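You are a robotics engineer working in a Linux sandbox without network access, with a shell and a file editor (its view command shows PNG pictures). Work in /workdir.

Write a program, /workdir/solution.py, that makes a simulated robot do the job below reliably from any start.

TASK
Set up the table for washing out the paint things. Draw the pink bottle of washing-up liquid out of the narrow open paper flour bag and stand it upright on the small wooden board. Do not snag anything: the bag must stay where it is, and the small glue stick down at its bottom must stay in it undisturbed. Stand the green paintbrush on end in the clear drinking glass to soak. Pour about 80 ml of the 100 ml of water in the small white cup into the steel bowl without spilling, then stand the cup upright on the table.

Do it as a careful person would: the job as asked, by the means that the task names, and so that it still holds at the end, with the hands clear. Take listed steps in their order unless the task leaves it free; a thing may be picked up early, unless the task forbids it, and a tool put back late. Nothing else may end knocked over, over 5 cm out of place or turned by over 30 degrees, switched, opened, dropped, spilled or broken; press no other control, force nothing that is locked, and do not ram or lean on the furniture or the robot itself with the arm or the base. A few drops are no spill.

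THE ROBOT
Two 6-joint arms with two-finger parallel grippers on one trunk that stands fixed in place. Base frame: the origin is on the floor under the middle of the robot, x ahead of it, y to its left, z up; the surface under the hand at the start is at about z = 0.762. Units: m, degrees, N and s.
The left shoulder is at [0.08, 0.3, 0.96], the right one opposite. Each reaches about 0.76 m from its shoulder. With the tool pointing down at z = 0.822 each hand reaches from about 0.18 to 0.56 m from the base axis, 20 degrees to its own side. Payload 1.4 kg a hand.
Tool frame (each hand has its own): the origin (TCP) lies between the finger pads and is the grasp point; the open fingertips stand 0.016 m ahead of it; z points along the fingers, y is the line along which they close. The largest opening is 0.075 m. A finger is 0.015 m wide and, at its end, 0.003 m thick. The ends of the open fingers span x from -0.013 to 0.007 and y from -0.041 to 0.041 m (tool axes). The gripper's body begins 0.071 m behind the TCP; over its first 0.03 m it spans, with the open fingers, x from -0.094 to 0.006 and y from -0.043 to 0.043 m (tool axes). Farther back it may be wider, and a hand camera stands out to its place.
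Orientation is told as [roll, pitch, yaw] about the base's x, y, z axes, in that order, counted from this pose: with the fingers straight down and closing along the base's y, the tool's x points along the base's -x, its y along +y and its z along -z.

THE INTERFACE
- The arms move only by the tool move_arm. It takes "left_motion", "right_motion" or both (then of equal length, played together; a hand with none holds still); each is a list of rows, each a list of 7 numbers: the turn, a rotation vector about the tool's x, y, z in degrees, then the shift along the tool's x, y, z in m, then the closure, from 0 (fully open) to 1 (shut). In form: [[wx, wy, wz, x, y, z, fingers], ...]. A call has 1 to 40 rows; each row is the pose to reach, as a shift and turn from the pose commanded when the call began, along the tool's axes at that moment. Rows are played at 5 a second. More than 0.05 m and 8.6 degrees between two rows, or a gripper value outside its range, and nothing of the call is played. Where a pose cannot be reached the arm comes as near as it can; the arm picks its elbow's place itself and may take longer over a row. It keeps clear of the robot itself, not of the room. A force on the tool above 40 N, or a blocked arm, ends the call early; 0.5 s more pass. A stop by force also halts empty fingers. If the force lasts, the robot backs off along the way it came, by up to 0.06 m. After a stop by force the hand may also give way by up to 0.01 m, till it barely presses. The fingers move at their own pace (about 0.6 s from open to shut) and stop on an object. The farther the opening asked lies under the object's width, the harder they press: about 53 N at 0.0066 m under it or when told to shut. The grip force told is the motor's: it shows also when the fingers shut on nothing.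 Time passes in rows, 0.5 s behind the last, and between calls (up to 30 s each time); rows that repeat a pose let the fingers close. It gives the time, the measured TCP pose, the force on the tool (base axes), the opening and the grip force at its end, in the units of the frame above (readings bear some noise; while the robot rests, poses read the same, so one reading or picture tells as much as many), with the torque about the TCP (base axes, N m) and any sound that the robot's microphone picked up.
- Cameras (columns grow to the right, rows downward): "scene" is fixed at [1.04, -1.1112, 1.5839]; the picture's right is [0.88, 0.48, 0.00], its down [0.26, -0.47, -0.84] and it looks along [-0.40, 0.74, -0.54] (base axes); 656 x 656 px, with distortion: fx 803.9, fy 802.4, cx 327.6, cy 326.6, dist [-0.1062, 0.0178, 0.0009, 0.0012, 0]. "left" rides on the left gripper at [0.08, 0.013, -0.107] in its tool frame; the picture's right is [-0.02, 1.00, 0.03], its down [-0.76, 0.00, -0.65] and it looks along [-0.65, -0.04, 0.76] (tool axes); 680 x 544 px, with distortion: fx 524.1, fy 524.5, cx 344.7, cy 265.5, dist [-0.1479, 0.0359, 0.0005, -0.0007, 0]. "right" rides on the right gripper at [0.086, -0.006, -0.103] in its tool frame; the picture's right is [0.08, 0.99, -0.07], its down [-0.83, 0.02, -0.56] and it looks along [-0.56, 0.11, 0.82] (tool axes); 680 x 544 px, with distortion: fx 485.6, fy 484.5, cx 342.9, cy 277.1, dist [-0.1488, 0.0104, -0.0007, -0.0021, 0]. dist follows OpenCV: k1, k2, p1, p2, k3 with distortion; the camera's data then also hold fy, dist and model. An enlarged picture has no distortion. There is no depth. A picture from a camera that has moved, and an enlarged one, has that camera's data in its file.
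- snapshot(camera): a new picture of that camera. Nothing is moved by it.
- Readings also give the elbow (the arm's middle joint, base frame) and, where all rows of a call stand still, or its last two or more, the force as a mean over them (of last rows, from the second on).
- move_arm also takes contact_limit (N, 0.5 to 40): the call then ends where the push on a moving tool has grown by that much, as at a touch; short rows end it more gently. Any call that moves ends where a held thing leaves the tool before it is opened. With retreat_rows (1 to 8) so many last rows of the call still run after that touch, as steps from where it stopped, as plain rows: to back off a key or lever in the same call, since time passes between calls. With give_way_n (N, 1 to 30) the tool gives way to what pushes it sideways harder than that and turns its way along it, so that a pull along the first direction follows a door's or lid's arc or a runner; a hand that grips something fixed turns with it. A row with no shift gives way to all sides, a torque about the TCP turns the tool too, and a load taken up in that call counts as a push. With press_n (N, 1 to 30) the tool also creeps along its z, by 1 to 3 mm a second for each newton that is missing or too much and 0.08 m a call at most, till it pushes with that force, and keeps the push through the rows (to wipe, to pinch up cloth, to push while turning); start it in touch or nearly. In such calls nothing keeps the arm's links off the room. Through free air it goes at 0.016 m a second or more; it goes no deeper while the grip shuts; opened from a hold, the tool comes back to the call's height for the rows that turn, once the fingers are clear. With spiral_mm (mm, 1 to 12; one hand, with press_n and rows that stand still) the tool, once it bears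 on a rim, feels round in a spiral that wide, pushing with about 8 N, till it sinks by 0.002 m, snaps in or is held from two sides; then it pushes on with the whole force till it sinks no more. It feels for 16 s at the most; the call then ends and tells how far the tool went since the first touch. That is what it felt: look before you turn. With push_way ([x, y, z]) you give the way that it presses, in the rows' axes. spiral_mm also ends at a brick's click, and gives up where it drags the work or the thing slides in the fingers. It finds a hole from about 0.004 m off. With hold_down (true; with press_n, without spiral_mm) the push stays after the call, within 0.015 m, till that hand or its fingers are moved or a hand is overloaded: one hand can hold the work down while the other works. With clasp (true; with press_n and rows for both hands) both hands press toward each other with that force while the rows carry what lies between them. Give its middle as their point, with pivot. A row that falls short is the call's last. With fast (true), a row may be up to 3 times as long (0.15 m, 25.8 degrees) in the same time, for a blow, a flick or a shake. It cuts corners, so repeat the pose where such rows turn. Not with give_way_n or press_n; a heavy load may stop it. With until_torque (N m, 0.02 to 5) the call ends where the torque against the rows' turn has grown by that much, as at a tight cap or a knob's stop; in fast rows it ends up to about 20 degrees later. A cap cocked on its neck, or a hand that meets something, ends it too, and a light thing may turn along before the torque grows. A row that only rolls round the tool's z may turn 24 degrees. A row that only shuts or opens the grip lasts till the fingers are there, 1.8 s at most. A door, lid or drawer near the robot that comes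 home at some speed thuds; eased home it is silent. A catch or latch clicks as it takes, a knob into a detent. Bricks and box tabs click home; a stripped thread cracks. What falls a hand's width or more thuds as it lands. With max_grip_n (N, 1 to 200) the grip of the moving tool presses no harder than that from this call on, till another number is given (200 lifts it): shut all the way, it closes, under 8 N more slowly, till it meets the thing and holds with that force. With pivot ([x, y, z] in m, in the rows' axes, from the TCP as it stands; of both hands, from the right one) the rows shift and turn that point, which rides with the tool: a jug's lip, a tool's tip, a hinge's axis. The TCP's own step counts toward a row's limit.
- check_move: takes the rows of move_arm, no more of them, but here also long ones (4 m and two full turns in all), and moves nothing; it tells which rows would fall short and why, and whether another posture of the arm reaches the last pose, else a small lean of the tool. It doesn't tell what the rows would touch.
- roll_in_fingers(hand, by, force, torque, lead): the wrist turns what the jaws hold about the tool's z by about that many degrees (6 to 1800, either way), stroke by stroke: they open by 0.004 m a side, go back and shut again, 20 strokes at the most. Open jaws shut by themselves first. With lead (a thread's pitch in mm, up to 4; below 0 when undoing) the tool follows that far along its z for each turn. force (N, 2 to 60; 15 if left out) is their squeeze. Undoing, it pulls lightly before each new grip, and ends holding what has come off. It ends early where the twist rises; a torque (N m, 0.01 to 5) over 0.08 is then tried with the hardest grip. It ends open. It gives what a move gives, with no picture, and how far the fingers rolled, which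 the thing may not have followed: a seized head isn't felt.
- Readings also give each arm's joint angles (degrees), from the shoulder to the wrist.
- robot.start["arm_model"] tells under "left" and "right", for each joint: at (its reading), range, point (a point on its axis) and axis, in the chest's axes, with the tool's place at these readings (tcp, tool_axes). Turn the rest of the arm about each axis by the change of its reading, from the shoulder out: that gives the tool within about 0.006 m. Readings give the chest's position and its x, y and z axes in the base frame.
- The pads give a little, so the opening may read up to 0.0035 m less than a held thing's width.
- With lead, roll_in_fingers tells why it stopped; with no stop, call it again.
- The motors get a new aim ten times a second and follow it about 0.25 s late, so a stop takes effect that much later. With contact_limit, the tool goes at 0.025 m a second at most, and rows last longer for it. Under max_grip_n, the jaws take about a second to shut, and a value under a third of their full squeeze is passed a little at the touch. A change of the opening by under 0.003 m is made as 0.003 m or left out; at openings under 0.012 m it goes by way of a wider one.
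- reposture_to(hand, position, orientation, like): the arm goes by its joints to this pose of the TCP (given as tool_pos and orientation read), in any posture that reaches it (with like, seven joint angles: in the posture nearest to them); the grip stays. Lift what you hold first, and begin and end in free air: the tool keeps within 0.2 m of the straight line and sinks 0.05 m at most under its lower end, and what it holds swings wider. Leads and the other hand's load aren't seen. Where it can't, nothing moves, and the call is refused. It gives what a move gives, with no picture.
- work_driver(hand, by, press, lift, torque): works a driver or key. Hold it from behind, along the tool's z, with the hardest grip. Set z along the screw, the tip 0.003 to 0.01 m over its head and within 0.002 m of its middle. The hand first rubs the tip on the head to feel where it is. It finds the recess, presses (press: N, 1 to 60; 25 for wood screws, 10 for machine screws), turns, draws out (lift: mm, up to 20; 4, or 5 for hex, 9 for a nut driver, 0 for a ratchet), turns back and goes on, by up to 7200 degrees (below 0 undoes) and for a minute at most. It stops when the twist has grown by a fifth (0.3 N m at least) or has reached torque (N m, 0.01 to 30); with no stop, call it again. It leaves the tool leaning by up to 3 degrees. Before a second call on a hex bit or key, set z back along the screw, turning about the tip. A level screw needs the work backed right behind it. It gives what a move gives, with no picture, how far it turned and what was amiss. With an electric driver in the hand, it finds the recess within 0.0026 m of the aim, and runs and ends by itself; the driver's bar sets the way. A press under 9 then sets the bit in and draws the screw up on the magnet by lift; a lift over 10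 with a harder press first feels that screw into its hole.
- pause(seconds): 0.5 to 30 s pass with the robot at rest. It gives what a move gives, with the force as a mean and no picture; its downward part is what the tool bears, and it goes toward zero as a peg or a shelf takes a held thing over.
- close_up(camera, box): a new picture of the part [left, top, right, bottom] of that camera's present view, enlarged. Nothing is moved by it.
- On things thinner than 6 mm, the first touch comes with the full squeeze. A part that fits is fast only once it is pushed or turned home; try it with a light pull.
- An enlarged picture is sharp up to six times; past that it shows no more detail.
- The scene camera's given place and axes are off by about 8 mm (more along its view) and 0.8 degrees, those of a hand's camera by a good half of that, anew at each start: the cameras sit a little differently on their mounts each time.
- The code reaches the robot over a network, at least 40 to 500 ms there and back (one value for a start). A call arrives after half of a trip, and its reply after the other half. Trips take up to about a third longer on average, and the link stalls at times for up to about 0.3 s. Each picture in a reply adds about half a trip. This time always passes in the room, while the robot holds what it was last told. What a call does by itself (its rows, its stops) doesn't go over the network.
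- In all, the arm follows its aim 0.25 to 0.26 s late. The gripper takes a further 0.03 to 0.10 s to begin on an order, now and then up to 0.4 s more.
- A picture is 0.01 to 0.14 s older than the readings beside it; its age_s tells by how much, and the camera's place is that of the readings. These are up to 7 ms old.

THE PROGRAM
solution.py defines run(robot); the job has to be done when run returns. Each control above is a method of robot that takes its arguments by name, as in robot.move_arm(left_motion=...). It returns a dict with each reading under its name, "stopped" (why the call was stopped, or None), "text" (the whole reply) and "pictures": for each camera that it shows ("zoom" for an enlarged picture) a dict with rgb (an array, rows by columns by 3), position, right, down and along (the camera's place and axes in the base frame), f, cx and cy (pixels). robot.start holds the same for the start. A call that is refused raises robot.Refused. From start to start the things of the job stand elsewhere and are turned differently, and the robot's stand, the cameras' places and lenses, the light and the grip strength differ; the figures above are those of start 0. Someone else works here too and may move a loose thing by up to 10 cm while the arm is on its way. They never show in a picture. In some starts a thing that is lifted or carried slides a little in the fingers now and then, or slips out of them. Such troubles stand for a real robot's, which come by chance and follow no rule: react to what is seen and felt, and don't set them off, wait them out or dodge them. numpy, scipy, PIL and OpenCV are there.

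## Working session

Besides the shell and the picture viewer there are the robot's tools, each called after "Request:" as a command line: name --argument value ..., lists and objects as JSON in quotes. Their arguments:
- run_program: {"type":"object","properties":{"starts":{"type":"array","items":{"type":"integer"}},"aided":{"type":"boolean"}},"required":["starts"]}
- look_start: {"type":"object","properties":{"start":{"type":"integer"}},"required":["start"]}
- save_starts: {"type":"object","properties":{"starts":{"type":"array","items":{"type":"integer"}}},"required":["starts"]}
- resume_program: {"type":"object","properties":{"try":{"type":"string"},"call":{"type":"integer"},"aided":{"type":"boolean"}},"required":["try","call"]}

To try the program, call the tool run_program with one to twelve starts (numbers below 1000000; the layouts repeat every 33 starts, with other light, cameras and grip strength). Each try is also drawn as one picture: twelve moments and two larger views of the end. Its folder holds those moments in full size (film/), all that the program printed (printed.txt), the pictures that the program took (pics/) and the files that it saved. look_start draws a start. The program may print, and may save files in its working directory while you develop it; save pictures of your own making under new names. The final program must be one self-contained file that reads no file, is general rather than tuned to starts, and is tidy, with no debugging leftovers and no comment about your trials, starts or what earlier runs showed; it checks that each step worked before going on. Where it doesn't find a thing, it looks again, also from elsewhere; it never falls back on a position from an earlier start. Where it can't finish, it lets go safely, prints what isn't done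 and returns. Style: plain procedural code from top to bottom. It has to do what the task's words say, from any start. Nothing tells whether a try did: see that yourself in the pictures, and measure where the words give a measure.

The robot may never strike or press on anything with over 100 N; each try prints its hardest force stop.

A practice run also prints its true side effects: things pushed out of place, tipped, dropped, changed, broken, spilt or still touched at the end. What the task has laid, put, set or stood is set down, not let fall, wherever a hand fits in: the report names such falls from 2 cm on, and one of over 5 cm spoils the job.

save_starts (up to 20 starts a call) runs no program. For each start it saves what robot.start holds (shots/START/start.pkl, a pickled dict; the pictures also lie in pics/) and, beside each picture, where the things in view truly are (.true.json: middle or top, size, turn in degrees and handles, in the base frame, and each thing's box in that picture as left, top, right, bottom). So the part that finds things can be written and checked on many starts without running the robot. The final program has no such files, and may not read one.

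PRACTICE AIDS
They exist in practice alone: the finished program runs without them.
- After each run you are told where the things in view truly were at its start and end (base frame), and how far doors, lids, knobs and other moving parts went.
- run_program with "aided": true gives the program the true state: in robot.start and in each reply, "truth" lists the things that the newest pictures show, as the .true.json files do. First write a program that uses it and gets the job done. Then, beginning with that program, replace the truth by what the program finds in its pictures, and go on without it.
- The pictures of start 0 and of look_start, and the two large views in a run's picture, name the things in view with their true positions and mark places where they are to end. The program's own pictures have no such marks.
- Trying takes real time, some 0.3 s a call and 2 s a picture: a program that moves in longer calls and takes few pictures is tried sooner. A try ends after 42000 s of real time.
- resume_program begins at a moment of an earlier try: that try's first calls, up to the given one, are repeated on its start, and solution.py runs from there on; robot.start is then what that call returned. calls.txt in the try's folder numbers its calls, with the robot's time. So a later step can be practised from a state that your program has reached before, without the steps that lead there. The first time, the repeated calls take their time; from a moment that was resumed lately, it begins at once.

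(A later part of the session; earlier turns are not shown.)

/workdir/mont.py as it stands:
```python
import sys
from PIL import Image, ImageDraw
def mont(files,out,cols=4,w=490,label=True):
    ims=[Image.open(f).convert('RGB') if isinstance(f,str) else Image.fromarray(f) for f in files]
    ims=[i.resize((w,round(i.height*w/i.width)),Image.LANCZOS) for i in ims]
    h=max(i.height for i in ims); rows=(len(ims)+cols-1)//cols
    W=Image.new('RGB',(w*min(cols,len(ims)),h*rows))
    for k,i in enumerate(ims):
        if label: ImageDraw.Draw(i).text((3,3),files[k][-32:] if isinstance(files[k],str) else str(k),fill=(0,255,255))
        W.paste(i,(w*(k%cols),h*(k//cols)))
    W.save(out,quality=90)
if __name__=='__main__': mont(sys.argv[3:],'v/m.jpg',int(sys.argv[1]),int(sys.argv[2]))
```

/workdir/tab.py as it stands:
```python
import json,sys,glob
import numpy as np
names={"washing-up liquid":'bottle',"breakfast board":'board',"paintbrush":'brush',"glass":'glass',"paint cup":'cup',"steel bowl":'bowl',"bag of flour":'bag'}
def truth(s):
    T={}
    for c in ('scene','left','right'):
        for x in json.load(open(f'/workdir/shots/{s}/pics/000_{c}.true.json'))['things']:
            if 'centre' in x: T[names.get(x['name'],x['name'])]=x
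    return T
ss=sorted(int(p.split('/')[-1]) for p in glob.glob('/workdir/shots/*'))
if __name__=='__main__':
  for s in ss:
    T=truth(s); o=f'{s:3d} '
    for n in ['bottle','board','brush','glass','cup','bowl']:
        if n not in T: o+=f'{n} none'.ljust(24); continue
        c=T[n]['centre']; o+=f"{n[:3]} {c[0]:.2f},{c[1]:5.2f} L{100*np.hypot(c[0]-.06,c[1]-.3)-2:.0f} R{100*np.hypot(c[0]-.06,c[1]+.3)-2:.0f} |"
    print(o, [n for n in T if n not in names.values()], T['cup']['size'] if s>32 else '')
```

```bash
cd /workdir; cat src/c_know.py src/e_look.py
```

```text
# ---------------------------------------------------------------- what is known

# All that isn't known exactly (the cameras' seats, the joints' offsets, the table's height, the things' sizes and
# poses) is one vector of unknowns, w["x"]. Each sighting of a thing adds equations; all are solved together.
THINGS = ("bag", "bowl", "board", "bottle", "cup", "brush", "glass")
ABOUT_TABLE_HEIGHT = 0.762
STANDING = np.array([0.05, 0.05, 0.0003, 0.002, 0.002, 0.5])
GOOD_FIT, NO_FIT = 0.55, 0.36


def add_unknowns(w, spreads):
    """Add unknowns that are expected to be zero, give or take these spreads, and return their places in the vector."""
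    first = len(w["x"])
    w["x"], w["spread"] = np.r_[w["x"], np.zeros(len(spreads))], np.r_[w["spread"], spreads]
    return np.arange(first, len(w["x"]))


def doubt_stretch(w, arm):
    """A nearly straight arm strays from its readings by a centimetre or two, and differently in each part of the room."""
    arm["stretch_slot"] = add_unknowns(w, [0.008] * 3 + [0.006] * 3).reshape(2, 3)


def astray(arm, q, x):
    """The whole arm's shift: what makes up for the joints' offsets where it was zeroed, and what a straight elbow adds."""
    ramps = np.maximum([60 * DEG, 42 * DEG] - q[..., 2:3], 0) / (30 * DEG)
    zeroing = x[..., arm["base_slot"]] - x[..., arm["joint_slot"]] @ arm["zeroed_at"]
    return zeroing + (ramps[..., None] * x[..., arm["stretch_slot"]]).sum(-2)


def new_world(robot):
    w = {"robot": robot, "dice": np.random.default_rng(1), "x": np.zeros(0), "spread": np.zeros(0), "sightings": [],
         "things": {}, "finished": [], "mistaken": [], "arms": {}, "headroom": 0.0, "water_left": np.inf,
         "lenses": {name: dict(picture, camera=name) for name, picture in robot.start["pictures"].items()}}
    w["table_slot"] = add_unknowns(w, [0.008])
    w["scene_slot"] = add_unknowns(w, [0.009] * 3 + [0.7 * DEG] * 3)
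    w["size_slots"] = {name: add_unknowns(w, [0.012]) for name in SHAPES}
    for name, side in (("left", -1.0), ("right", 1.0)):
        w["arms"][name] = {
            "name": name, "side": side, "shoulder": np.array([0.06, -0.3 * side, 0.96]),
            "closure": 0.0, "weight": 0.0, "hook": np.zeros(3), "way": np.zeros(6), "drag": np.zeros((2, 6)),
            "goal": np.zeros(6), "offsets": np.zeros(6), "zeroed_at": np.zeros((6, 3)),
            "joint_slot": add_unknowns(w, np.array([0.4, 0.25, 0.3, 2.8, 1.8, 2.5]) * DEG),
            "base_slot": add_unknowns(w, [0.0015] * 3),
            "camera_slot": add_unknowns(w, [0.0045] * 3 + [0.35 * DEG] * 3)}
        doubt_stretch(w, w["arms"][name])
    take_readings(w, robot.start)
    for name, arm in w["arms"].items():
        arm["zeroed_at"] = (tool_at(arm, arm["q"] + 1e-5 * np.eye(6)) - tool_at(arm, arm["q"]))[:, :3, 3] / 1e-5
        arm["seat"] = inverse(arm["told"]) @ told_camera(w["lenses"][name])
        fit = measure(w["lenses"][name], "fingers", inverse(arm["seat"]), 0.014, lambda points: True, tilt=0.5 * DEG)
        if fit and fit["found"] > 0.4:
            add_sighting(w, w["lenses"][name], "fingers", fit)
        arm["order"], arm["goal"], arm["came_from"] = arm["read"], arm["q"], None
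    return w


def take_readings(w, reply):
    for name, arm in w["arms"].items():
        rot = Rotation.from_euler("xyz", reply[name + "_orientation"], degrees=True).as_matrix() @ turn(1, np.pi)
        arm["told"] = pose(rot, reply[name + "_tool_pos"])
        arm["read"] = np.delete(reply[name + "_joint angles"], 2) * DEG
        arm["gap"] = reply[name + "_finger_gap"]
    refresh_arms(w)


def refresh_arms(w):
    """Work out the arms' true postures from their readings."""
    for arm in w["arms"].values():
        arm["base"] = pose(turn(1, SHOULDER_LEAN), arm["shoulder"] + astray(arm, arm["read"], w["x"]))
        arm["goal"] = arm["goal"] + w["x"][arm["joint_slot"]] - arm["offsets"]
        arm["offsets"] = w["x"][arm["joint_slot"]]
        arm["q"] = arm["read"] + arm["offsets"] + bending(arm, arm["read"], arm["way"], arm["weight"])


def table_height(w):
    return ABOUT_TABLE_HEIGHT + w["x"][w["table_slot"][0]]


def other_arm(w, arm):
    return w["arms"]["left" if arm["name"] == "right" else "right"]


def tool_pose(w, arm, x):
    change = x - w["x"]
    return shifted(tool_at(arm, arm["q"] + change[..., arm["joint_slot"]]), astray(arm, arm["read"], change))


def camera_seat(w, arm):
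    return nudged(arm["seat"], w["x"][arm["camera_slot"]])


def camera_pose(w, picture, x):
    """Where the camera truly was for a picture that has just been taken."""
    if picture["camera"] == "scene":
        return nudged(told_camera(picture), x[..., w["scene_slot"]])
    arm = w["arms"][picture["camera"]]
    return tool_pose(w, arm, x) @ nudged(inverse(arm["told"]) @ told_camera(picture), x[..., arm["camera_slot"]])


def thing_pose(w, name, x=None):
    x, thing = w["x"] if x is None else x, w["things"][name]
    if thing["holder"]:
        return tool_pose(w, w["arms"][thing["holder"]], x) @ nudged(np.eye(4), x[..., thing["slot"]]) @ thing["pose"]
    return shifted(nudged(thing["pose"], x[..., thing["slot"]]), (ABOUT_TABLE_HEIGHT + x[..., w["table_slot"]]) * UP)


def resting_height(w, name, at):
    """How far over the table a thing's frame lies when it rests at this place."""
    floor = 0.0
    for under, half, height in (("bag", BAG_HALF, BAG_FLOOR), ("board", BOARD_HALF, 2 * BOARD_HALF[2])):
        if name == "bottle" and under in w["things"]:
            floor = np.where((abs(carried(inverse(thing_pose(w, under)), at)) < half)[..., :2].all(-1), height, floor)
    return floor + (BRUSH_RADIUS if name == "brush" else 0.0) + 0 * at[..., 2]


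def note_standing(w, name, frame, spreads=STANDING):
    """From now on the thing rests about here."""
    at = xyz(frame[0, 3], frame[1, 3], resting_height(w, name, frame[None, :3, 3])[0])
    w["things"][name] = {"pose": pose(turn(2, heading(frame[:3, 0])), at), "slot": add_unknowns(w, spreads), "holder": None}


def note_leaning(w, name, frame):
    """From now on the thing rests about at this pose, on something else than the table."""
    slot = add_unknowns(w, [0.005] * 3 + [4 * DEG] * 3)
    w["things"][name] = {"pose": shifted(frame, -table_height(w) * UP), "slot": slot, "holder": None}


def note_held(w, arm, name, held, spreads):
    """From now on the thing rides with the tool, about at this pose in its frame."""
    w["things"][name] = {"pose": held, "slot": add_unknowns(w, spreads), "holder": arm["name"]}


def load_of(w, arm):
    """The name of what a hand holds and its pose in the tool's frame; None for an empty hand."""
    for name, thing in w["things"].items():
        if thing["holder"] == arm["name"]:
            return name, nudged(np.eye(4), w["x"][thing["slot"]]) @ thing["pose"]
    return None


def solve(w):
    """Find the unknowns that fit all sightings best; those that disagree with the rest count little."""
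    for _ in range(3):
        matrix, pull = np.diag(w["spread"] ** -2.0), np.zeros(len(w["x"]))
        for seen in w["sightings"]:
            matrix[np.ix_(seen["slots"], seen["slots"])] += seen["trust"] * seen["rows"].T @ seen["rows"]
            pull[seen["slots"]] += seen["trust"] * seen["rows"].T @ seen["values"]
        w["x"], w["certainty"] = np.linalg.solve(matrix, pull), matrix
        w["misfit"] = ((w["x"] / w["spread"]) ** 2).sum()
        for seen in w["sightings"]:
            misfit = ((seen["rows"] @ w["x"][seen["slots"]] - seen["values"]) ** 2).sum()
            seen["trust"] = 1 / (1 + misfit / 12)
            w["misfit"] += 12 * np.log1p(misfit / 12)
    refresh_arms(w)


def expected_view(w, picture, name, x):
    """The pose that a thing's middle should be measured at in a picture's axes. One that is larger seems nearer."""
    frame = tool_pose(w, w["arms"][picture["camera"]], x) if name == "fingers" else thing_pose(w, name, x)
    view = inverse(camera_pose(w, picture, x)) @ frame @ pose(at=SHAPES[name][1])
    return shifted(view, -view[..., :3, 3] * x[..., w["size_slots"][name]])


def view_and_slopes(w, picture, name):
    """The expected view, and how it changes with each unknown."""
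    view = expected_view(w, picture, name, w["x"])
    return view, difference(view, expected_view(w, picture, name, w["x"] + 1e-5 * np.eye(len(w["x"])))).T / 1e-5


def doubt(w, picture, name):
    """How far from its expected place a thing may well show in a picture."""
    solve(w)
    rows = view_and_slopes(w, picture, name)[1][:3]
    return np.sqrt(np.linalg.eigvalsh(rows @ np.linalg.solve(w["certainty"], rows.T))[-1])


def add_sighting(w, picture, name, fit):
    """Take a measured pose into what is known, unless it doesn't go with the rest."""
    measured = fit["pose"] @ pose(at=SHAPES[name][1])
    blur = {"bag": 0.003, "bowl": 0.001}.get(name, 0.0005) + (picture["camera"] != "scene") * 0.0015 * length(measured[:3, 3])
    blurs = np.repeat([blur, (3 if name == "bag" else 1) * DEG], 3)
    noise = np.linalg.inv(4 * fit["information"] + 1e-3 * np.eye(6)) + np.diag(blurs ** 2)
    if name != "fingers" and w["things"][name]["holder"]:
        depth_blur = measured[:3, 3] * length(measured[:3, 3]) * 0.001 / SHAPES[name][2]
        noise[:3, :3] += np.outer(depth_blur, depth_blur)
    whiten = np.linalg.inv(np.linalg.cholesky((noise + noise.T) / 2))
    solve(w)
    earlier, misfit = w["sightings"], w["misfit"]
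    for _ in range(2):
        expected, rows = view_and_slopes(w, picture, name)
        rows = whiten @ rows
        slots = np.flatnonzero(abs(rows).max(0) > 1e-3)
        values = whiten @ difference(expected, measured) + rows @ w["x"]
        w["sightings"] = earlier + [{"camera": picture["camera"], "slots": slots, "rows": rows[:, slots], "values": values,
                                     "trust": 1.0}]
        solve(w)
    fit["misfit"] = w["misfit"] - misfit  #DBG
    if w["misfit"] < misfit + 16:
        return True
    w["sightings"] = earlier
    solve(w)
    return False


def sightings_of(w, name):
    """The sightings of a thing at its present place."""
    return [seen for seen in w["sightings"] if np.isin(w["things"][name]["slot"], seen["slots"]).any()]


# ---------------------------------------------------------------- looking

def camera_now(w, camera):
    if camera == "scene":
        return camera_pose(w, w["lenses"]["scene"], w["x"])
    arm = w["arms"][camera]
    return tool_at(arm, arm["q"]) @ camera_seat(w, arm)


def visible(w, camera, points, name):
    """Whether a camera, where it now is, has a free line of sight to points of a thing."""
    free = in_the_open(w, camera, camera_now(w, camera)[:3, 3], points, name)
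    if camera != "scene":
        arm = w["arms"][camera]
        free &= ~behind_gripper(camera_seat(w, arm)[:3, 3], carried(inverse(tool_at(arm, arm["q"])), points), arm["gap"], 0.04)
    return free


def share_in_sight(w, camera, name):
    frame, eye = thing_pose(w, name), camera_now(w, camera)
    points = carried(frame, edge_points(name, (inverse(frame) @ eye)[:3, 3])[0])
    return (in_picture(w["lenses"][camera], carried(inverse(eye), points)) & visible(w, camera, points, name)).mean()


def take_picture(w, camera, middle=None, radius=0.0):
    """A new picture; given a ball, one that is enlarged to it."""
    lens, box = w["lenses"][camera], None
    if middle is not None:
        centre = carried(inverse(camera_now(w, camera)), [middle])[0]
        size = np.array(lens["rgb"].shape[1::-1])
        half = max(radius * lens["f"] * length(centre) / max(centre[2], 0.01) ** 2, 45)
        if half < 0.36 * size.min():
            at = np.clip(pixels(lens, centre), half, size - 1 - half)
            box = [int(v) for v in np.r_[at - half, at + half]]
    reply = w["robot"].close_up(camera=camera, box=box) if box else w["robot"].snapshot(camera=camera)
    log_pic(w, camera, reply)  #DBG
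    return dict(reply["pictures"]["zoom" if box else camera], camera=camera)


def picture_of(w, camera, name, frame, slack):
    return take_picture(w, camera, carried(frame, [SHAPES[name][1]])[0], 1.2 * SHAPES[name][2] + slack)


def fit_in(w, picture, name, frame, slack, **options):
    """Measure a thing near a pose in the room."""
    eye = camera_pose(w, picture, w["x"])
    fit = measure(picture, name, inverse(eye) @ frame, slack,
                  lambda points: visible(w, picture["camera"], carried(eye, points), name), **options)
    log_fit(w, picture, name, fit)  #DBG
    return fit


def is_good(fit):
    return fit is not None and fit["found"] > GOOD_FIT


def sight(w, picture, name):
    """Measure a thing where it is believed to be. Gives "there", "gone" or "unclear"."""
    slack = min(0.008 + 3 * doubt(w, picture, name), 0.1)
    options = {"tilt": 8 * DEG, "least": 0.2} if w["things"][name]["holder"] else {}
    fit = fit_in(w, picture, name, thing_pose(w, name), slack, **options)
    if is_good(fit):
        return "there" if add_sighting(w, picture, name, fit) else "unclear"
    return "gone" if fit and fit["found"] < NO_FIT and share_in_sight(w, picture["camera"], name) > 0.75 else "unclear"


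def sight_all(w, camera):
    """Take one picture and measure all that should be in it. Gives the names of the things that are there."""
    picture = take_picture(w, camera)
    return [name for name in ("bowl", "board", "cup", "bottle", "glass", "brush")
            if name in w["things"] and share_in_sight(w, camera, name) > 0.55 and sight(w, picture, name) == "there"]


def likely_places(w, picture, name, around=None):
    """Try a resting thing's outline all over the table, or around a point, and give the poses where it fits best."""
    _, middle, radius = SHAPES[name]
    eye = camera_pose(w, picture, w["x"])
    step = 0.004 if radius < 0.1 else 0.009
    x, y = np.meshgrid(np.arange(-0.05, 1.0, step), np.arange(-1.05, 1.05, step))
    places = xyz(x.ravel(), y.ravel(), table_height(w))
    keep = length(abs(places[:, :2]) - [0.06, 0.3]) < 0.9 if around is None else length((places - around)[:, :2]) < 0.16
    places = places[keep]
    places = places[elbow_room(w, places, name) > {"bag": -1, "bottle": -1, "brush": -0.03}.get(name, 0.018)]
    places[:, 2] += resting_height(w, name, places)
    centres = carried(inverse(eye), places + middle[2] * UP)
    keep = in_picture(picture, centres) & (centres[:, 2] > 1.5 * radius)
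    places, centres = places[keep], centres[keep]
    if len(places) == 0:
        return []
    scale = picture["f"] / np.median(centres[:, 2])
    rgb = picture["rgb"].astype(np.float32)
    yaws = heading(eye[:3, 3] - places)[None]
    if name in ("bag", "board", "brush"):
        colour, size = {"bag": (LIGHT, 0.025), "board": (WOOD, 0.025), "brush": (GREEN, 0.004)}[name]
        tint = cv2.GaussianBlur(rgb @ colour, (0, 0), size * scale) - cv2.GaussianBlur(rgb @ colour, (0, 0), 2.5 * size * scale)
        places = places[np.argsort(-sample(tint, pixels(picture, centres)))[:1200 if name == "brush" else 5000]]
        yaws = np.arange(0, 2 * np.pi if name == "brush" else np.pi, 10 * step + 0.03)[:, None] + np.zeros(len(places))
    frames = pose(turn(2, yaws), places).reshape(-1, 4, 4)
    scores = outline_scores(picture, name, inverse(eye) @ frames, slopes(rgb, max(0.45 * step * scale, 0.6)))
    order = np.argsort(-scores)[:600]
    frames = frames[order[visible(w, picture["camera"], frames[order, :3, 3] + UP * max(middle[2], 0.06), name)]]
    best = []
    while len(frames) and len(best) < 4:
        best.append(frames[0])
        frames = frames[length(frames[:, :3, 3] - frames[0, :3, 3]) > 0.6 * radius]
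    return best


def outline_scores(picture, name, frames, gradients):
    """How well a thing's outline fits at each of many poses in the camera's axes; the poor ones are dropped early."""
    eyes = inverse(frames)[:, :3, 3]
    sectors = np.round(heading(eyes) / 0.5) + 20 * np.round(unit(eyes)[:, 2] / 0.25)
    groups = [np.flatnonzero(sectors == sector) for sector in np.unique(sectors)]
    models = [edge_points(name, eyes[group].mean(0)).astype(np.float32) for group in groups]
    scores, frames = np.ones(len(frames)), frames.astype(np.float32)
    for every, count in ((9, len(frames)), (3, 15000), (1, 3000)):
        least = np.sort(scores)[-min(count, len(scores))]
        scores[scores < least] = -1
        for group, model in zip(groups, models):
            group = group[scores[group] >= least]
            if len(group):
                at, normal = outline_in(picture, frames[group], model[:, ::every])
                scores[group] = edge_strength(gradients, at, normal, model[3, ::every], CONTRAST.get(name, 15.0)).mean(1)
    return scores


def bristles_first(w, picture, frame):
    """The brush's pose or the same handle the other way round, whichever has the pale bristles at its end."""
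    both = np.array([frame, frame @ pose(turn(2, np.pi), [-0.051, 0, 0])])
    spots = xyz(np.linspace(0.056, 0.096, 14), np.array([0, -0.018, 0.018])[:, None], 0).reshape(-1, 3)
    at = pixels(picture, carried(inverse(camera_pose(w, picture, w["x"])) @ both, spots))
    on, left, right = sample(picture["rgb"].astype(np.float32), at).reshape(2, 3, -1, 3).swapaxes(0, 1)
    return both[np.minimum(length(on - left), length(on - right)).mean(1).argmax()]


def search(w, picture, name, around=None):
    """Look for a thing in a picture and make sure of it in an enlarged one. True if it was found."""
    for frame in likely_places(w, picture, name, around):
        if any(other == name and length(frame[:3, 3] - at) < 0.3 * SHAPES[name][2] for other, at in w["mistaken"]):
            continue
        near = picture_of(w, picture["camera"], name, frame, 0.05)
        frame = bristles_first(w, near, frame) if name == "brush" else frame
        fit = fit_in(w, near, name, frame, 0.012)
        if is_good(fit):
            before = dict(w["things"])
            note_standing(w, name, frame)
            if add_sighting(w, near, name, fit):
                return True
            w["things"] = before
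    return False
```

```bash
cd /workdir; cat src/g_find.py; python3 tab.py
```

```text
# ---------------------------------------------------------------- finding the things

def aim_camera(w, arm, name, point, like=PARKED, distance=None, steep=False):
    """Bring a hand's camera to a free view of a point, in a posture near the one given. False if there is none."""
    q = like + w["dice"].normal(size=(30000, 6)) * [40, 20, 25, 35, 25, 15] * DEG
    q = q[joint_room(arm, q) > 3 * DEG]
    eyes = tool_at(arm, q) @ camera_seat(w, arm)
    seen = carried(inverse(eyes), [point])[:, 0]
    aside = length(unit(seen) - unit(np.array([0, -0.22, 1.0])))
    cost = length((q - like) * [0.5, 1.5, 1, 0.5, 0.5, 0.5]) + 2 * aside
    rise = unit(eyes[:, :3, 3] - point)[:, 2]
    cost += 12 * abs(rise - 0.85) if steep else 4 * np.maximum(0.5 - rise, 0)
    cost += 5 * abs(length(seen) - distance) if distance else 0
    best = np.argsort(np.where(aside < 0.2, cost, np.inf))[:min((aside < 0.2).sum(), 150)]
    if len(best) == 0:
        return False
    around = point + 0.6 * SHAPES[name][2] * arc(1.0, 0)[:-1:8]
    hidden = np.array([1 - in_the_open(w, arm["name"], eye, around, name).mean() for eye in eyes[best, :3, 3]])
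    usable = (hidden < 0.4) & (clearance(w, arm, q[best], load=load_of(w, arm)) > 0.04)
    if usable.any():
        travel(w, arm, q[best[np.where(usable, cost[best] + 3 * hidden, np.inf).argmin()]])
    return usable.any()


def free_arms(w, point):
    """The arms that hold nothing, the one nearest to a point first."""
    return sorted((arm for arm in w["arms"].values() if not load_of(w, arm)), key=lambda arm: length(point - arm["shoulder"]))


def middle_of(w, name):
    return carried(thing_pose(w, name), [SHAPES[name][1]])[0]


def search_anywhere(w, picture, name):
    """Search a whole picture for a thing; the bag and the bottle are first looked for by each other."""
    partner = {"bag": "bottle", "bottle": "bag"}.get(name)
    return (partner in w["things"] and search(w, picture, name, middle_of(w, partner))) or search(w, picture, name)


def search_missing(w, camera):
    picture = take_picture(w, camera)
    for name in THINGS:
        if name not in w["things"]:
            search_anywhere(w, picture, name)


def cross_check(w, name):
    """Look from another side at what only the scene camera has shown, and search on if it proves to be something else."""
    for _ in range(3):
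        if name not in w["things"] or any(seen["camera"] != "scene" for seen in sightings_of(w, name)):
            return
        arm = free_arms(w, middle_of(w, name))[0]
        if share_in_sight(w, arm["name"], name) < 0.8:
            if not aim_camera(w, arm, name, middle_of(w, name), distance=0.45) or name in sight_all(w, arm["name"]):
                return
        if look_at(w, arm["name"], name) != "gone":
            return
        log("  MISTAKEN", name, 1000 * thing_pose(w, name)[:3, 3])  #DBG
        w["mistaken"].append((name, thing_pose(w, name)[:3, 3]))
        for seen in sightings_of(w, name):
            seen["rows"], seen["values"] = 0 * seen["rows"], 0 * seen["values"]
        del w["things"][name]
        search_anywhere(w, take_picture(w, "scene"), name)


def search_from_above(w):
    """Look with the hands' cameras for what is still missing, first where the scene camera can't see."""
    x, y = np.meshgrid(np.arange(0.1, 0.9, 0.05), np.arange(-0.9, 0.9, 0.05))
    spots = xyz(x.ravel(), y.ravel(), table_height(w) + 0.03)
    room = elbow_room(w, spots, None)
    chance = (room > 0.03) * np.where(visible(w, "scene", spots, None), 1.0, 5.0)
    if w["things"]:
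        chance *= np.exp(-(length(spots - np.mean([middle_of(w, name) for name in w["things"]], 0)) / 0.35) ** 2)
    for _ in range(12):
        missing = [name for name in THINGS if name not in w["things"]]
        if not missing:
            break
        spot = spots[(np.exp(-(length(spots - spots[:, None]) / 0.1) ** 2) @ chance * (room > 0.03)).argmax()]
        arm = free_arms(w, spot)[0]
        chance[length(spots - spot) < 0.1] *= 0.3
        if aim_camera(w, arm, missing[0], spot, distance=0.5):
            sight_all(w, arm["name"])
            search_missing(w, arm["name"])
            shown = in_picture(w["lenses"][arm["name"]], carried(inverse(camera_now(w, arm["name"])), spots), 60)
            chance[shown & visible(w, arm["name"], spots, None)] *= 0.2


def survey(w):
    """Find the things that aren't known. Till then the arms keep high above the table."""
    w["headroom"], w["mistaken"] = 0.2, []
    try:
        search_missing(w, "scene")
        for arm in w["arms"].values():
            marks = [name for name in ("bowl", "board", "cup", "bottle") if name in w["things"]]
            for name in sorted(marks, key=lambda name: length(middle_of(w, name) - arm["shoulder"]))[:2]:
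                if not load_of(w, arm) and aim_camera(w, arm, name, middle_of(w, name), distance=0.5):
                    sight_all(w, arm["name"])
        for name in THINGS:
            cross_check(w, name)
        search_from_above(w)
    finally:
        w["headroom"] = 0.0


def look_at(w, camera, name):
    """What a camera, where it now is, shows of a thing's place: "there", "gone", "unclear" or "hidden"."""
    least = 0.5 if w["things"][name]["holder"] != camera else 0.36 if name == "cup" else 0.25
    if share_in_sight(w, camera, name) < least:
        return "hidden"
    return sight(w, picture_of(w, camera, name, thing_pose(w, name), 0.035), name)


def search_nearby(w, camera, name):
    middle = middle_of(w, name)
    return search(w, take_picture(w, camera, middle, 0.14 + SHAPES[name][2]), name, middle)


def review(w):
    """Look over the table for things that someone has moved."""
    there = sight_all(w, "scene") + w["finished"]
    for name in [name for name, thing in w["things"].items() if name not in there and not thing["holder"]]:
        if share_in_sight(w, "scene", name) > 0.75 and look_at(w, "scene", name) != "there":
            search_nearby(w, "scene", name)


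def locate(w, name, busy=None):
    """Make sure where a resting thing now is, with whichever camera can see it; the busy arm stays as it is."""
    if name not in w["things"]:
        raise RuntimeError(f"the {name} was not found")
    idle = [arm["name"] for arm in free_arms(w, middle_of(w, name)) if arm is not busy]
    verdicts = {}
    for camera in ([busy["name"]] if busy else []) + ["scene"] + idle:
        if camera in idle and share_in_sight(w, camera, name) < 0.8:
            aim_camera(w, w["arms"][camera], name, middle_of(w, name))
        verdicts[camera] = look_at(w, camera, name)
        if verdicts[camera] == "there":
            return
    log("  not confirmed:", name, verdicts)  #DBG
    cameras = [camera for camera in verdicts if share_in_sight(w, camera, name) > 0.75 or "gone" in verdicts.values()]
    if not any(search_nearby(w, camera, name) for camera in cameras) and "gone" in verdicts.values():
        del w["things"][name]
        raise RuntimeError(f"the {name} is no longer where it was")
  0 bot 0.63, 0.03 L61 R63 |boa 0.72, 0.24 L65 R83 |bru 0.44,-0.11 L54 R41 |gla 0.42,-0.30 L68 R34 |cup 0.65,-0.13 L71 R60 |bow 0.79,-0.27 L91 R71 | [] 
  1 bot 0.65,-0.48 L96 R60 |boa 0.64,-0.22 L76 R57 |bru 0.41,-0.37 L74 R33 |gla 0.14,-0.77 L105 R46 |cup 0.58,-0.71 L111 R64 |bow 0.35,-0.83 L114 R58 | [] 
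  2 bot 0.53, 0.14 L47 R62 |boa 0.58, 0.30 L50 R77 |bru 0.45, 0.01 L47 R48 |gla 0.67, 0.03 L65 R67 |cup 0.40,-0.37 L73 R33 |bow 0.65,-0.17 L73 R58 | [] 
  3 bot 0.60,-0.43 L89 R53 |boa 0.62,-0.21 L74 R55 |bru 0.41,-0.38 L74 R34 |gla 0.55,-0.57 L97 R53 |cup 0.13,-0.60 L89 R29 |bow 0.31,-0.79 L109 R53 | [] 
  4 bot 0.62, 0.04 L60 R64 |boa 0.67, 0.30 L59 R84 |bru 0.41,-0.15 L55 R36 |gla 0.58,-0.11 L64 R54 |cup 0.40,-0.51 L86 R38 |bow 0.51,-0.33 L75 R43 | [] 
  5 bot 0.69, 0.08 L65 R72 |boa 0.77, 0.28 L69 R90 |bru 0.54,-0.09 L60 R50 |gla 0.50,-0.23 L67 R43 |cup 0.81,-0.18 L87 R75 |bow 0.69,-0.39 L91 R61 | [] 
  6 bot 0.55, 0.15 L49 R64 |boa 0.58, 0.33 L50 R79 |bru 0.34, 0.04 L37 R42 |gla 0.36,-0.33 L68 R28 |cup 0.69,-0.03 L69 R66 |bow 0.66,-0.27 L81 R58 | [] 
  7 bot 0.60, 0.16 L54 R69 |boa 0.59, 0.37 L51 R83 |bru 0.42,-0.07 L50 R41 |glass none              cup 0.51,-0.28 L71 R43 |bow 0.72,-0.24 L84 R64 | [] 
  8 bot 0.59,-0.01 L59 R58 |boa 0.51, 0.26 L43 R70 |bru 0.46,-0.12 L56 R42 |gla 0.62,-0.15 L70 R56 |cup 0.41,-0.34 L71 R34 |bow 0.64,-0.43 L91 R57 | [] 
  9 bot 0.62, 0.28 L54 R78 |boa 0.61, 0.41 L55 R88 |bru 0.49, 0.11 L45 R58 |gla 0.40,-0.26 L63 R32 |cup 0.65, 0.15 L59 R73 |bow 0.75,-0.10 L78 R69 | [] 
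 10 bot 0.62, 0.07 L58 R65 |boa 0.46, 0.28 L38 R68 |bru 0.45, 0.05 L44 R50 |gla 0.67,-0.10 L71 R62 |cup 0.43,-0.30 L69 R36 |bow 0.65,-0.33 L84 R57 | [] 
 11 bot 0.61, 0.22 L53 R74 |boa 0.49, 0.35 L41 R76 |bru 0.44, 0.14 L39 R56 |gla 0.60, 0.06 L57 R63 |cup 0.34,-0.28 L62 R26 |bow 0.70,-0.20 L79 R62 | [] 
 12 bot 0.50,-0.28 L71 R42 |boa 0.51, 0.00 L52 R53 |bru 0.27,-0.30 L61 R19 |gla 0.10,-0.64 L92 R32 |cup 0.51,-0.47 L87 R46 |bow 0.28,-0.52 L83 R29 | [] 
 13 bot 0.58, 0.17 L51 R68 |boa 0.45, 0.29 L37 R69 |bru 0.46, 0.04 L46 R50 |gla 0.76, 0.17 L69 R83 |cup 0.79,-0.33 L94 R71 |bow 0.70,-0.08 L72 R66 | [] 
 14 bot 0.51, 0.06 L49 R56 |boa 0.46, 0.29 L38 R69 |bru 0.39,-0.04 L46 R40 |gla 0.52,-0.09 L59 R49 |cup 0.34,-0.27 L61 R26 |bow 0.59,-0.34 L81 R51 | [] 
 15 bot 0.58,-0.01 L58 R57 |boa 0.54, 0.20 L47 R67 |bru 0.40,-0.05 L47 R40 |gla 0.65,-0.20 L75 R57 |cup 0.42,-0.35 L72 R34 |bow 0.66,-0.42 L92 R59 | [] 
 16 bot 0.64, 0.14 L58 R71 |boa 0.60, 0.41 L53 R87 |bru 0.56,-0.04 L59 R54 |gla 0.48,-0.25 L68 R40 |cup 0.68,-0.09 L71 R63 |bow 0.69,-0.31 L85 R61 | [] 
 17 bot 0.65, 0.10 L60 R69 |boa 0.66, 0.34 L58 R85 |bru 0.44,-0.08 L51 R42 |gla 0.47,-0.41 L80 R41 |cup 0.76,-0.01 L75 R74 |bow 0.75,-0.24 L86 R68 | [] 
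 18 bot 0.77, 0.04 L73 R76 |boa 0.79, 0.27 L71 R90 |bru 0.60, 0.13 L55 R67 |gla 0.39,-0.06 L47 R39 |cup 0.70,-0.18 L78 R63 |bow 0.48,-0.27 L68 R40 | [] 
 19 bot 0.59,-0.02 L60 R58 |boa 0.43, 0.20 L36 R60 |bru 0.52,-0.17 L64 R46 |gla 0.69,-0.10 L73 R65 |cup 0.36,-0.38 L72 R29 |bow 0.63,-0.45 L92 R57 | [] 
 20 bot 0.64, 0.05 L61 R66 |boa 0.70, 0.23 L62 R81 |bru 0.43,-0.12 L54 R39 |gla 0.61,-0.08 L65 R57 |cup 0.40,-0.45 L80 R35 |bow 0.72,-0.37 L92 R64 | [] 
 21 bot 0.68, 0.03 L65 R68 |boa 0.74, 0.32 L66 R90 |bru 0.51,-0.12 L60 R47 |gla 0.44,-0.31 L70 R36 |cup 0.70,-0.18 L78 R63 |bow 0.72,-0.38 L93 R65 | [] 
 22 bot 0.59, 0.16 L53 R68 |boa 0.60, 0.37 L52 R84 |bru 0.38,-0.09 L49 R36 |gla 0.57,-0.01 L58 R56 |cup 0.44,-0.27 L66 R36 |bow 0.70,-0.25 L83 R62 | [] 
 23 bot 0.61,-0.01 L61 R60 |boa 0.60, 0.13 L55 R67 |bru 0.50,-0.21 L65 R42 |gla 0.41,-0.42 L78 R35 |cup 0.66,-0.18 L75 R59 |bow 0.67,-0.41 L91 R60 | [] 
 24 bot 0.55,-0.04 L58 R54 |boa 0.39, 0.16 L33 R55 |bru 0.35,-0.06 L44 R36 |gla 0.57,-0.21 L70 R50 |cup 0.38,-0.49 L83 R35 |bow 0.63,-0.41 L89 R56 | [] 
 25 bot 0.60, 0.10 L56 R66 |boa 0.71, 0.28 L63 R84 |bru 0.41, 0.03 L43 R46 |gla 0.71, 0.01 L69 R71 |cup 0.33,-0.39 L72 R26 |bow 0.64,-0.33 L84 R56 | [] 
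 26 bot 0.69, 0.09 L64 R72 |boa 0.57, 0.30 L49 R77 |bru 0.44, 0.06 L43 R50 |gla 0.73,-0.07 L75 R69 |cup 0.38,-0.35 L71 R30 |bow 0.68,-0.30 L84 R60 | [] 
 27 bot 0.55, 0.10 L51 R61 |boa 0.41, 0.26 L33 R63 |bru 0.44, 0.03 L44 R48 |gla 0.35,-0.25 L60 R27 |cup 0.69, 0.03 L66 R69 |bow 0.65,-0.31 L83 R57 | [] 
 28 bot 0.57, 0.02 L56 R58 |boa 0.42, 0.26 L34 R64 |bru 0.45,-0.25 L65 R37 |gla 0.71,-0.11 L75 R66 |cup 0.41,-0.47 L83 R37 |bow 0.72,-0.35 L91 R64 | [] 
 29 bot 0.64, 0.02 L62 R64 |boa 0.63, 0.20 L56 R73 |bru 0.45,-0.13 L56 R41 |gla 0.75,-0.06 L75 R71 |cup 0.57,-0.43 L87 R50 |bow 0.83,-0.32 L97 R75 | [] 
 30 bot 0.55, 0.28 L47 R74 |boa 0.41, 0.42 L35 R78 |bru 0.35, 0.08 L35 R46 |gla 0.68, 0.14 L62 R74 |cup 0.42,-0.18 L58 R36 |bow 0.62,-0.12 L68 R57 | [] 
 31 bot 0.61, 0.22 L53 R74 |boa 0.69, 0.39 L61 R91 |bru 0.48, 0.24 L40 R66 |gla 0.51,-0.23 L67 R43 |cup 0.69, 0.07 L65 R71 |bow 0.73,-0.19 L81 R66 | [] 
 32 bot 0.59, 0.01 L58 R59 |boa 0.68, 0.27 L60 R82 |bru 0.36,-0.16 L53 R31 |gla 0.72,-0.07 L74 R68 |cup 0.35,-0.53 L85 R35 |bow 0.70,-0.43 L95 R63 | [] 
 33 bot 0.63, 0.03 L61 R63 |boa 0.72, 0.24 L65 R83 |bru 0.44,-0.11 L54 R41 |gla 0.42,-0.30 L68 R34 |cup 0.65,-0.13 L71 R60 |bow 0.79,-0.27 L91 R71 | [] [0.068, 0.068, 0.06]
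 38 bot 0.69, 0.08 L65 R72 |boa 0.77, 0.28 L69 R90 |bru 0.54,-0.09 L60 R50 |gla 0.50,-0.23 L67 R43 |cup 0.81,-0.18 L87 R75 |bow 0.69,-0.39 L91 R61 | [] [0.068, 0.068, 0.06]
 71 bot 0.69, 0.08 L65 R72 |boa 0.77, 0.28 L69 R90 |bru 0.54,-0.09 L60 R50 |gla 0.50,-0.23 L67 R43 |cup 0.81,-0.18 L87 R75 |bow 0.69,-0.39 L91 R61 | [] [0.068, 0.068, 0.06]
```

```bash
cd /workdir; ls runs | tail -8; ./lg 20_29 | cut -c1-220 | tail -40; cat pv.py
```

```text
019_start84
019_start95
020_start128
020_start132
020_start161
020_start29
020_start62
020_start95
 41 things bag [-2 4 1] bowl [1 3 0] board [3 1 1] bottle [2 1 0] cup [-1 4 0] brush [2 4 0] glass [1 1 0]
 41 == pour_water
 46 level picture 16
 46 water step 0.20 43.75 ml 99.15
 54 plan cup right 18.97 direct [-20.2 41.1 115.9 -37.6 69.3 -11.2]
 93 at grip off [ 0.7 1.3 0.1 0. -0.1 0.1] gap 75.0 #26 err [-2.7 1.2 1.9] tilt 0 0
100 extra weight 0.31
106 lifted off [ 1.3 -1.6 1.9 -0.3 -0.6 -0.3] gap 63.2 #27 err [-2.3 0.5 2.2] tilt 1 1
106 grip change [ 1.3 -0.3 0.4] off [ 1.3 -1.6 1.9 -0.3 -0.6 -0.3] gap 63.2 #30 err [-3.3 0.4 1.2] tilt 1 1
126 grip change [-0.3 1.6 0.5] off [-1.3 -0. -2.7 0.2 0.4 0. ] gap 63.2 #36 err [-4.2 -0.1 1. ] tilt 1 1
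131 pour psi 67 lip [-85.1 -3.9 153.5] 120.36 grip [-12.2 -0.9 48.2] pitch 26
136 grip change [ 0.2 -0. 0.1] off [ 0.3 0.8 0.6 -0.1 -0. -0.1] gap 63.2 #40 err [-3.1 -0.5 2.2] tilt 18 18
146 grip change [ 0.1 -0.3 -0.2] off [-0.1 0.7 1.9 0.3 -0.1 -0. ] gap 63.2 #44 err [-3.8 -0.5 1.6] tilt 39 40
155 grip change [0. 0.3 0.1] off [-0.1 0.9 2. 0.5 -0.2 0. ] gap 63.2 #48 err [-4.1 0.1 1.6] tilt 59 59
163 grip change [-0.2 -0.3 -0.1] off [ 0.2 -0.1 0.4 -0.4 -0.1 -0.2] gap 63.2 #52 err [-4.1 -0.1 1.3] tilt 67 67
171 poured 66.6 off [-2.4 -0.3 -5. -0.1 0.8 -0.1] gap 63.2 #53 err [-3.7 -0.2 1.7] tilt 67 67
184 grip change [ 0.1 0.6 -0.1] off [ -2.7 -1. -10.9 0. 1.2 -0.4] gap 63.2 #56 err [-2.9 -0.3 3. ] tilt 1 1
201 down off [ 1.4 -0.1 0.8 0. -0.3 -0.1] gap 62.6 #59 err [-3.5 0.5 0.9] tilt 1 0
212 level picture 61
212 water step 0.17 12.50 ml 18.02
218 end; pictures 62 moves 58 cpu 36.29
import sys,pickle,cv2,glob,numpy as np
from mont import mont
# pv.py COLS W run:idx,idx  (prefix f = fit overlays of that picture)
ims=[]
for a in sys.argv[3:]:
    r,ix=a.split(':');r=r.split('_');L=pickle.load(open(f'/workdir/runs/{int(r[0]):03d}_start{r[1]}/log.pkl','rb'))
    for i in ix.split(','):
        new=[f['im'] for f in L['fits'] if f['i']==int(i[1:])] if i[0]=='f' else [L['pics'][int(i)]['pic']['rgb']]
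        for e in new:
            im=cv2.imdecode(e,1);im=np.ascontiguousarray(im if i[0]=='f' else im[...,::-1]);im=cv2.resize(im,None,fx=int(sys.argv[2])/im.shape[1],fy=int(sys.argv[2])/im.shape[1],interpolation=cv2.INTER_AREA)
            cv2.putText(im,r[1]+':'+i,(3,14),0,.45,(255,255,0));ims.append(im)
mont(ims,'/workdir/v/m.jpg',int(sys.argv[1]),int(sys.argv[2]),False)
```

```bash
cd /workdir; ./lg 20_62 | cut -c1-200 | head -50; echo; ./lg 20_128 | cut -c1-200 | head -60
```

```text
 38 things bag [-3 1 0] bowl [-1 0 -1] board [ 2 -3 0] bottle [ 1 -2 -1] cup [-2 1 -1] brush [ 2 1 -1] glass [ 0 -2 -1]
 38 == pour_water
 41 level picture 17
 41 water step 0.18 43.50 ml 98.32
 48 plan cup right 16.25 direct [-13. 40.4 121.8 -49.2 96. 2.2]
 81 at grip off [-0.7 0.4 -1.6 -0. 0.3 0. ] gap 74.9 #27 err [-1.6 0.6 -0.4] tilt 0 0
 88 extra weight 0.11
 93 !! ['stopped in row 5 (right hand): the held thing left the tool; the commanded pose is now the measured one']
 93 TROUBLE pour_water the right arm was stopped (stopped in row 5 (right hand): the held thing left the tool; the commanded pose is now the measured one)
120 things bag [-5 0 1] bowl [-1 -1 0] board [ 1 -3 1] bottle [ 0 -2 0] brush [3 0 0] glass [-1 -2 0] cup [-1 1 0]
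120 == pour_water
124 level picture 35
124 water step 0.19 39.75 ml 88.23
133 plan cup right 16.45 direct [-29.6 43.5 109.6 -28.5 43.1 -26.3]
167 at grip off [-4.1 3. -4.5 0.6 0.7 0.2] gap 74.9 #45 err [-1.7 -0.2 1.1] tilt 0 0
174 extra weight 0.18
179 lifted off [ 1.7 -2.8 0.4 -0.6 -0.5 -0.2] gap 64.1 #46 err [-1.9 -1.4 0.9] tilt 2 1
179 grip change [-0.2 1.4 0. ] off [ 1.7 -2.8 0.4 -0.6 -0.5 -0.2] gap 64.1 #49 err [-0.9 -0.4 0.6] tilt 2 1
191 grip change [0.1 0.9 0.1] off [-0.3 0.9 -0.5 0.1 0. 0.3] gap 64.1 #55 err [-1.7 -2. 2.6] tilt 0 0
194 pour psi -69 lip [-73.6 9.5 169.2] 129.07 grip [-14.5 -2.9 52.3] pitch 22
202 grip change [-0.3 0.2 -0.1] off [-3. 2.3 -9. -0. 1. 0.2] gap 64.1 #59 err [-2.2 -1.1 1.4] tilt 18 18
214 grip change [1.4 0. 0.1] off [-0.1 0.9 3.4 0.2 -0.2 -0. ] gap 63.8 #63 err [-2.7 -2.7 1.3] tilt 40 40
226 grip change [-1.4 -0.4 -0.4] off [-2.7 -1. -2.5 0.1 0.2 -0.1] gap 63.8 #67 err [-2.3 -1. 1.8] tilt 60 60
233 grip change [ 0.8 0.3 -0.1] off [ 1.1 -1. -0.2 0. -0.3 -0.3] gap 63.6 #71 err [-2.2 -1.7 1.4] tilt 67 67
238 poured 67.2 off [-0.1 0.7 -0.1 0.2 0. 0. ] gap 63.6 #72 err [-2.2 -1.8 1.7] tilt 67 67
249 grip change [-1.2 2.5 0.7] off [ 0.6 2.4 -2.3 0.3 0.4 0.4] gap 62.6 #75 err [-2.5 -1.3 1.3] tilt 1 1
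264 down off [-1. -0.2 1.2 0.1 0. 0.2] gap 62.6 #78 err [-2. -0.4 0.4] tilt 1 1
273 level picture 80
273 water step 0.18 12.50 ml 18.02
277 end; pictures 81 moves 92 cpu 50.28

 30 things bag [ 1 -4 0] bowl [-1 -5 -2] board [ 4 -5 0] bottle [ 2 -4 -1] cup [-2 -1 -1] brush [ 3 -1 -1] glass [ 1 -5 -1]
 30 == pour_water
 33 level picture 15
 33 water step 0.21 43.75 ml 99.15
 40 plan cup right 18.25 direct [ -6.7 42.2 113.4 -34.5 119.7 16. ]
 69 at grip off [ 0.1 -0.7 0. -0. 0.1 -0. ] gap 74.9 #25 err [-2.4 -1.1 0.2] tilt 0 0
 75 extra weight 0.17
 78 lifted off [-0.4 -1. 0.1 0. 0.1 0.1] gap 64.7 #26 err [-1.3 -1.8 0.4] tilt 1 1
 78 grip change [ 0.2 -0.4 0.1] off [-0.4 -1. 0.1 0. 0.1 0.1] gap 64.7 #29 err [-1.8 -1.6 0.4] tilt 1 1
 78 TROUBLE pour_water the cup can't be brought to its place in this grip
 78 grip change [0.1 0.2 0.2] off [-0.4 -1. 0.1 0. 0.1 0.1] gap 64.7 #34 err [-1.7 -1.7 0.5] tilt 1 1
102 down off [ 1.2 -0.1 1.8 -0.1 -0.7 0.2] gap 64.5 #35 err [-2.3 -0.8 0.3] tilt 0 0
110 == pour_water
112 level picture 37
112 water step 0.20 43.75 ml 99.15
116 plan cup right 17.66 direct [-16.8 39.9 120.8 -46.7 84.5 -2.7]
145 at grip off [ 0.7 0.5 -1.3 0.3 0.1 -0.1] gap 74.6 #47 err [-2.5 -1.6 0.8] tilt 0 0
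151 extra weight 0.26
155 lifted off [ 0.8 0.1 1.9 -0.1 -0.4 0. ] gap 66.8 #48 err [-2.1 -1.4 1.1] tilt 1 1
155 grip change [0.8 0. 0.2] off [ 0.8 0.1 1.9 -0.1 -0.4 0. ] gap 66.8 #51 err [-2.4 -1.2 0.3] tilt 1 0
166 !! ['stopped in row 10 (right hand): the held thing left the tool; the commanded pose is now the measured one']
166 TROUBLE pour_water the right arm was stopped (stopped in row 10 (right hand): the held thing left the tool; the commanded pose is now the measured one)
190 things bag [-4 -1 1] bowl [-2 -3 0] board [ 1 -3 2] bottle [ 0 -3 1] brush [4 0 1] glass [ 0 -4 0] cup [-1 -2 1]
190 == pour_water
194 level picture 61
194 water step 0.23 31.50 ml 66.10
202 plan cup right 18.14 direct [ -5.6 49.7 99. -33.4 105.7 6.9]
233 at grip off [-0.4 -0.8 -0.8 0.2 0.2 0.2] gap 74.6 #71 err [-1.3 -1.5 0.6] tilt 0 0
239 extra weight -0.28
241 lifted off [-0.1 -0.3 -2.1 0.1 0.2 0.2] gap 64.0 #72 err [-2.3 -0.9 1.3] tilt 0 0
241 grip change [-0.4 1.3 0.1] off [-0.1 -0.3 -2.1 0.1 0.2 0.2] gap 64.0 #75 err [-1.3 -2. 1.1] tilt 0 0
256 grip change [ 1.3 -0.1 0.4] off [-0.6 0.2 -0.9 0. 0.4 -0.2] gap 64.0 #81 err [-2.8 -1.6 2.4] tilt 1 1
258 pour psi 67 lip [-83.7 -8. 168.6] 130.18 grip [-10.3 5.6 56.4] pitch 23
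263 grip change [-0.4 0.2 0.4] off [ 0.1 0.5 -1.2 -0.1 0.3 0. ] gap 64.0 #85 err [-1.7 -2.6 2.8] tilt 18 18
272 grip change [ 0.5 0.1 -0.1] off [-1.2 2.1 -1.4 -0.2 0.6 0.3] gap 64.0 #89 err [-2.7 -2. 2.1] tilt 40 40
280 grip change [-0.1 0.3 -0.2] off [-0. 0.4 1.8 -0.3 0.1 0.1] gap 63.7 #93 err [-1.7 -2.5 3.7] tilt 60 60
286 grip change [-0.9 1.7 0.8] off [ 0.7 0.2 0.2 -0.1 -0.1 0.1] gap 62.7 #97 err [-1.9 -2.8 2.7] tilt 66 67
292 poured 66.6 off [-2.1 -0.6 -1.2 -0.1 0.9 -0.1] gap 62.4 #98 err [-2.4 -2.7 1.9] tilt 66 67
303 grip change [-0.3 -0.3 -0.4] off [ -3.8 -0.6 -10.2 -0.3 1.5 -0.4] gap 62.4 #101 err [-2.1 -1.6 2.8] tilt 1 1
317 down off [ 2.6 -0.4 1.3 -0.1 -0.5 -0.1] gap 62.1 #104 err [-3. -2. -0.7] tilt 2 1
326 level picture 106
326 water step 0.20 12.75 ml 18.75
329 end; pictures 107 moves 110 cpu 92.99
```

```bash
cd /workdir; python3 pv.py 4 400 20_29:41,42,43,44,45,46,47,48; ls runs/020_start29 runs/020_start29/film
```

```text
runs/020_start29:
calls.txt
film
film.png
log.pkl
log.txt
pics
printed.txt
solution.py

runs/020_start29/film:
00_0s.png
01_11s.png
02_23s.png
03_43s.png
04_70s.png
05_88s.png
06_98s.png
07_122s.png
08_146s.png
09_175s.png
10_187s.png
11_218s.png
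```

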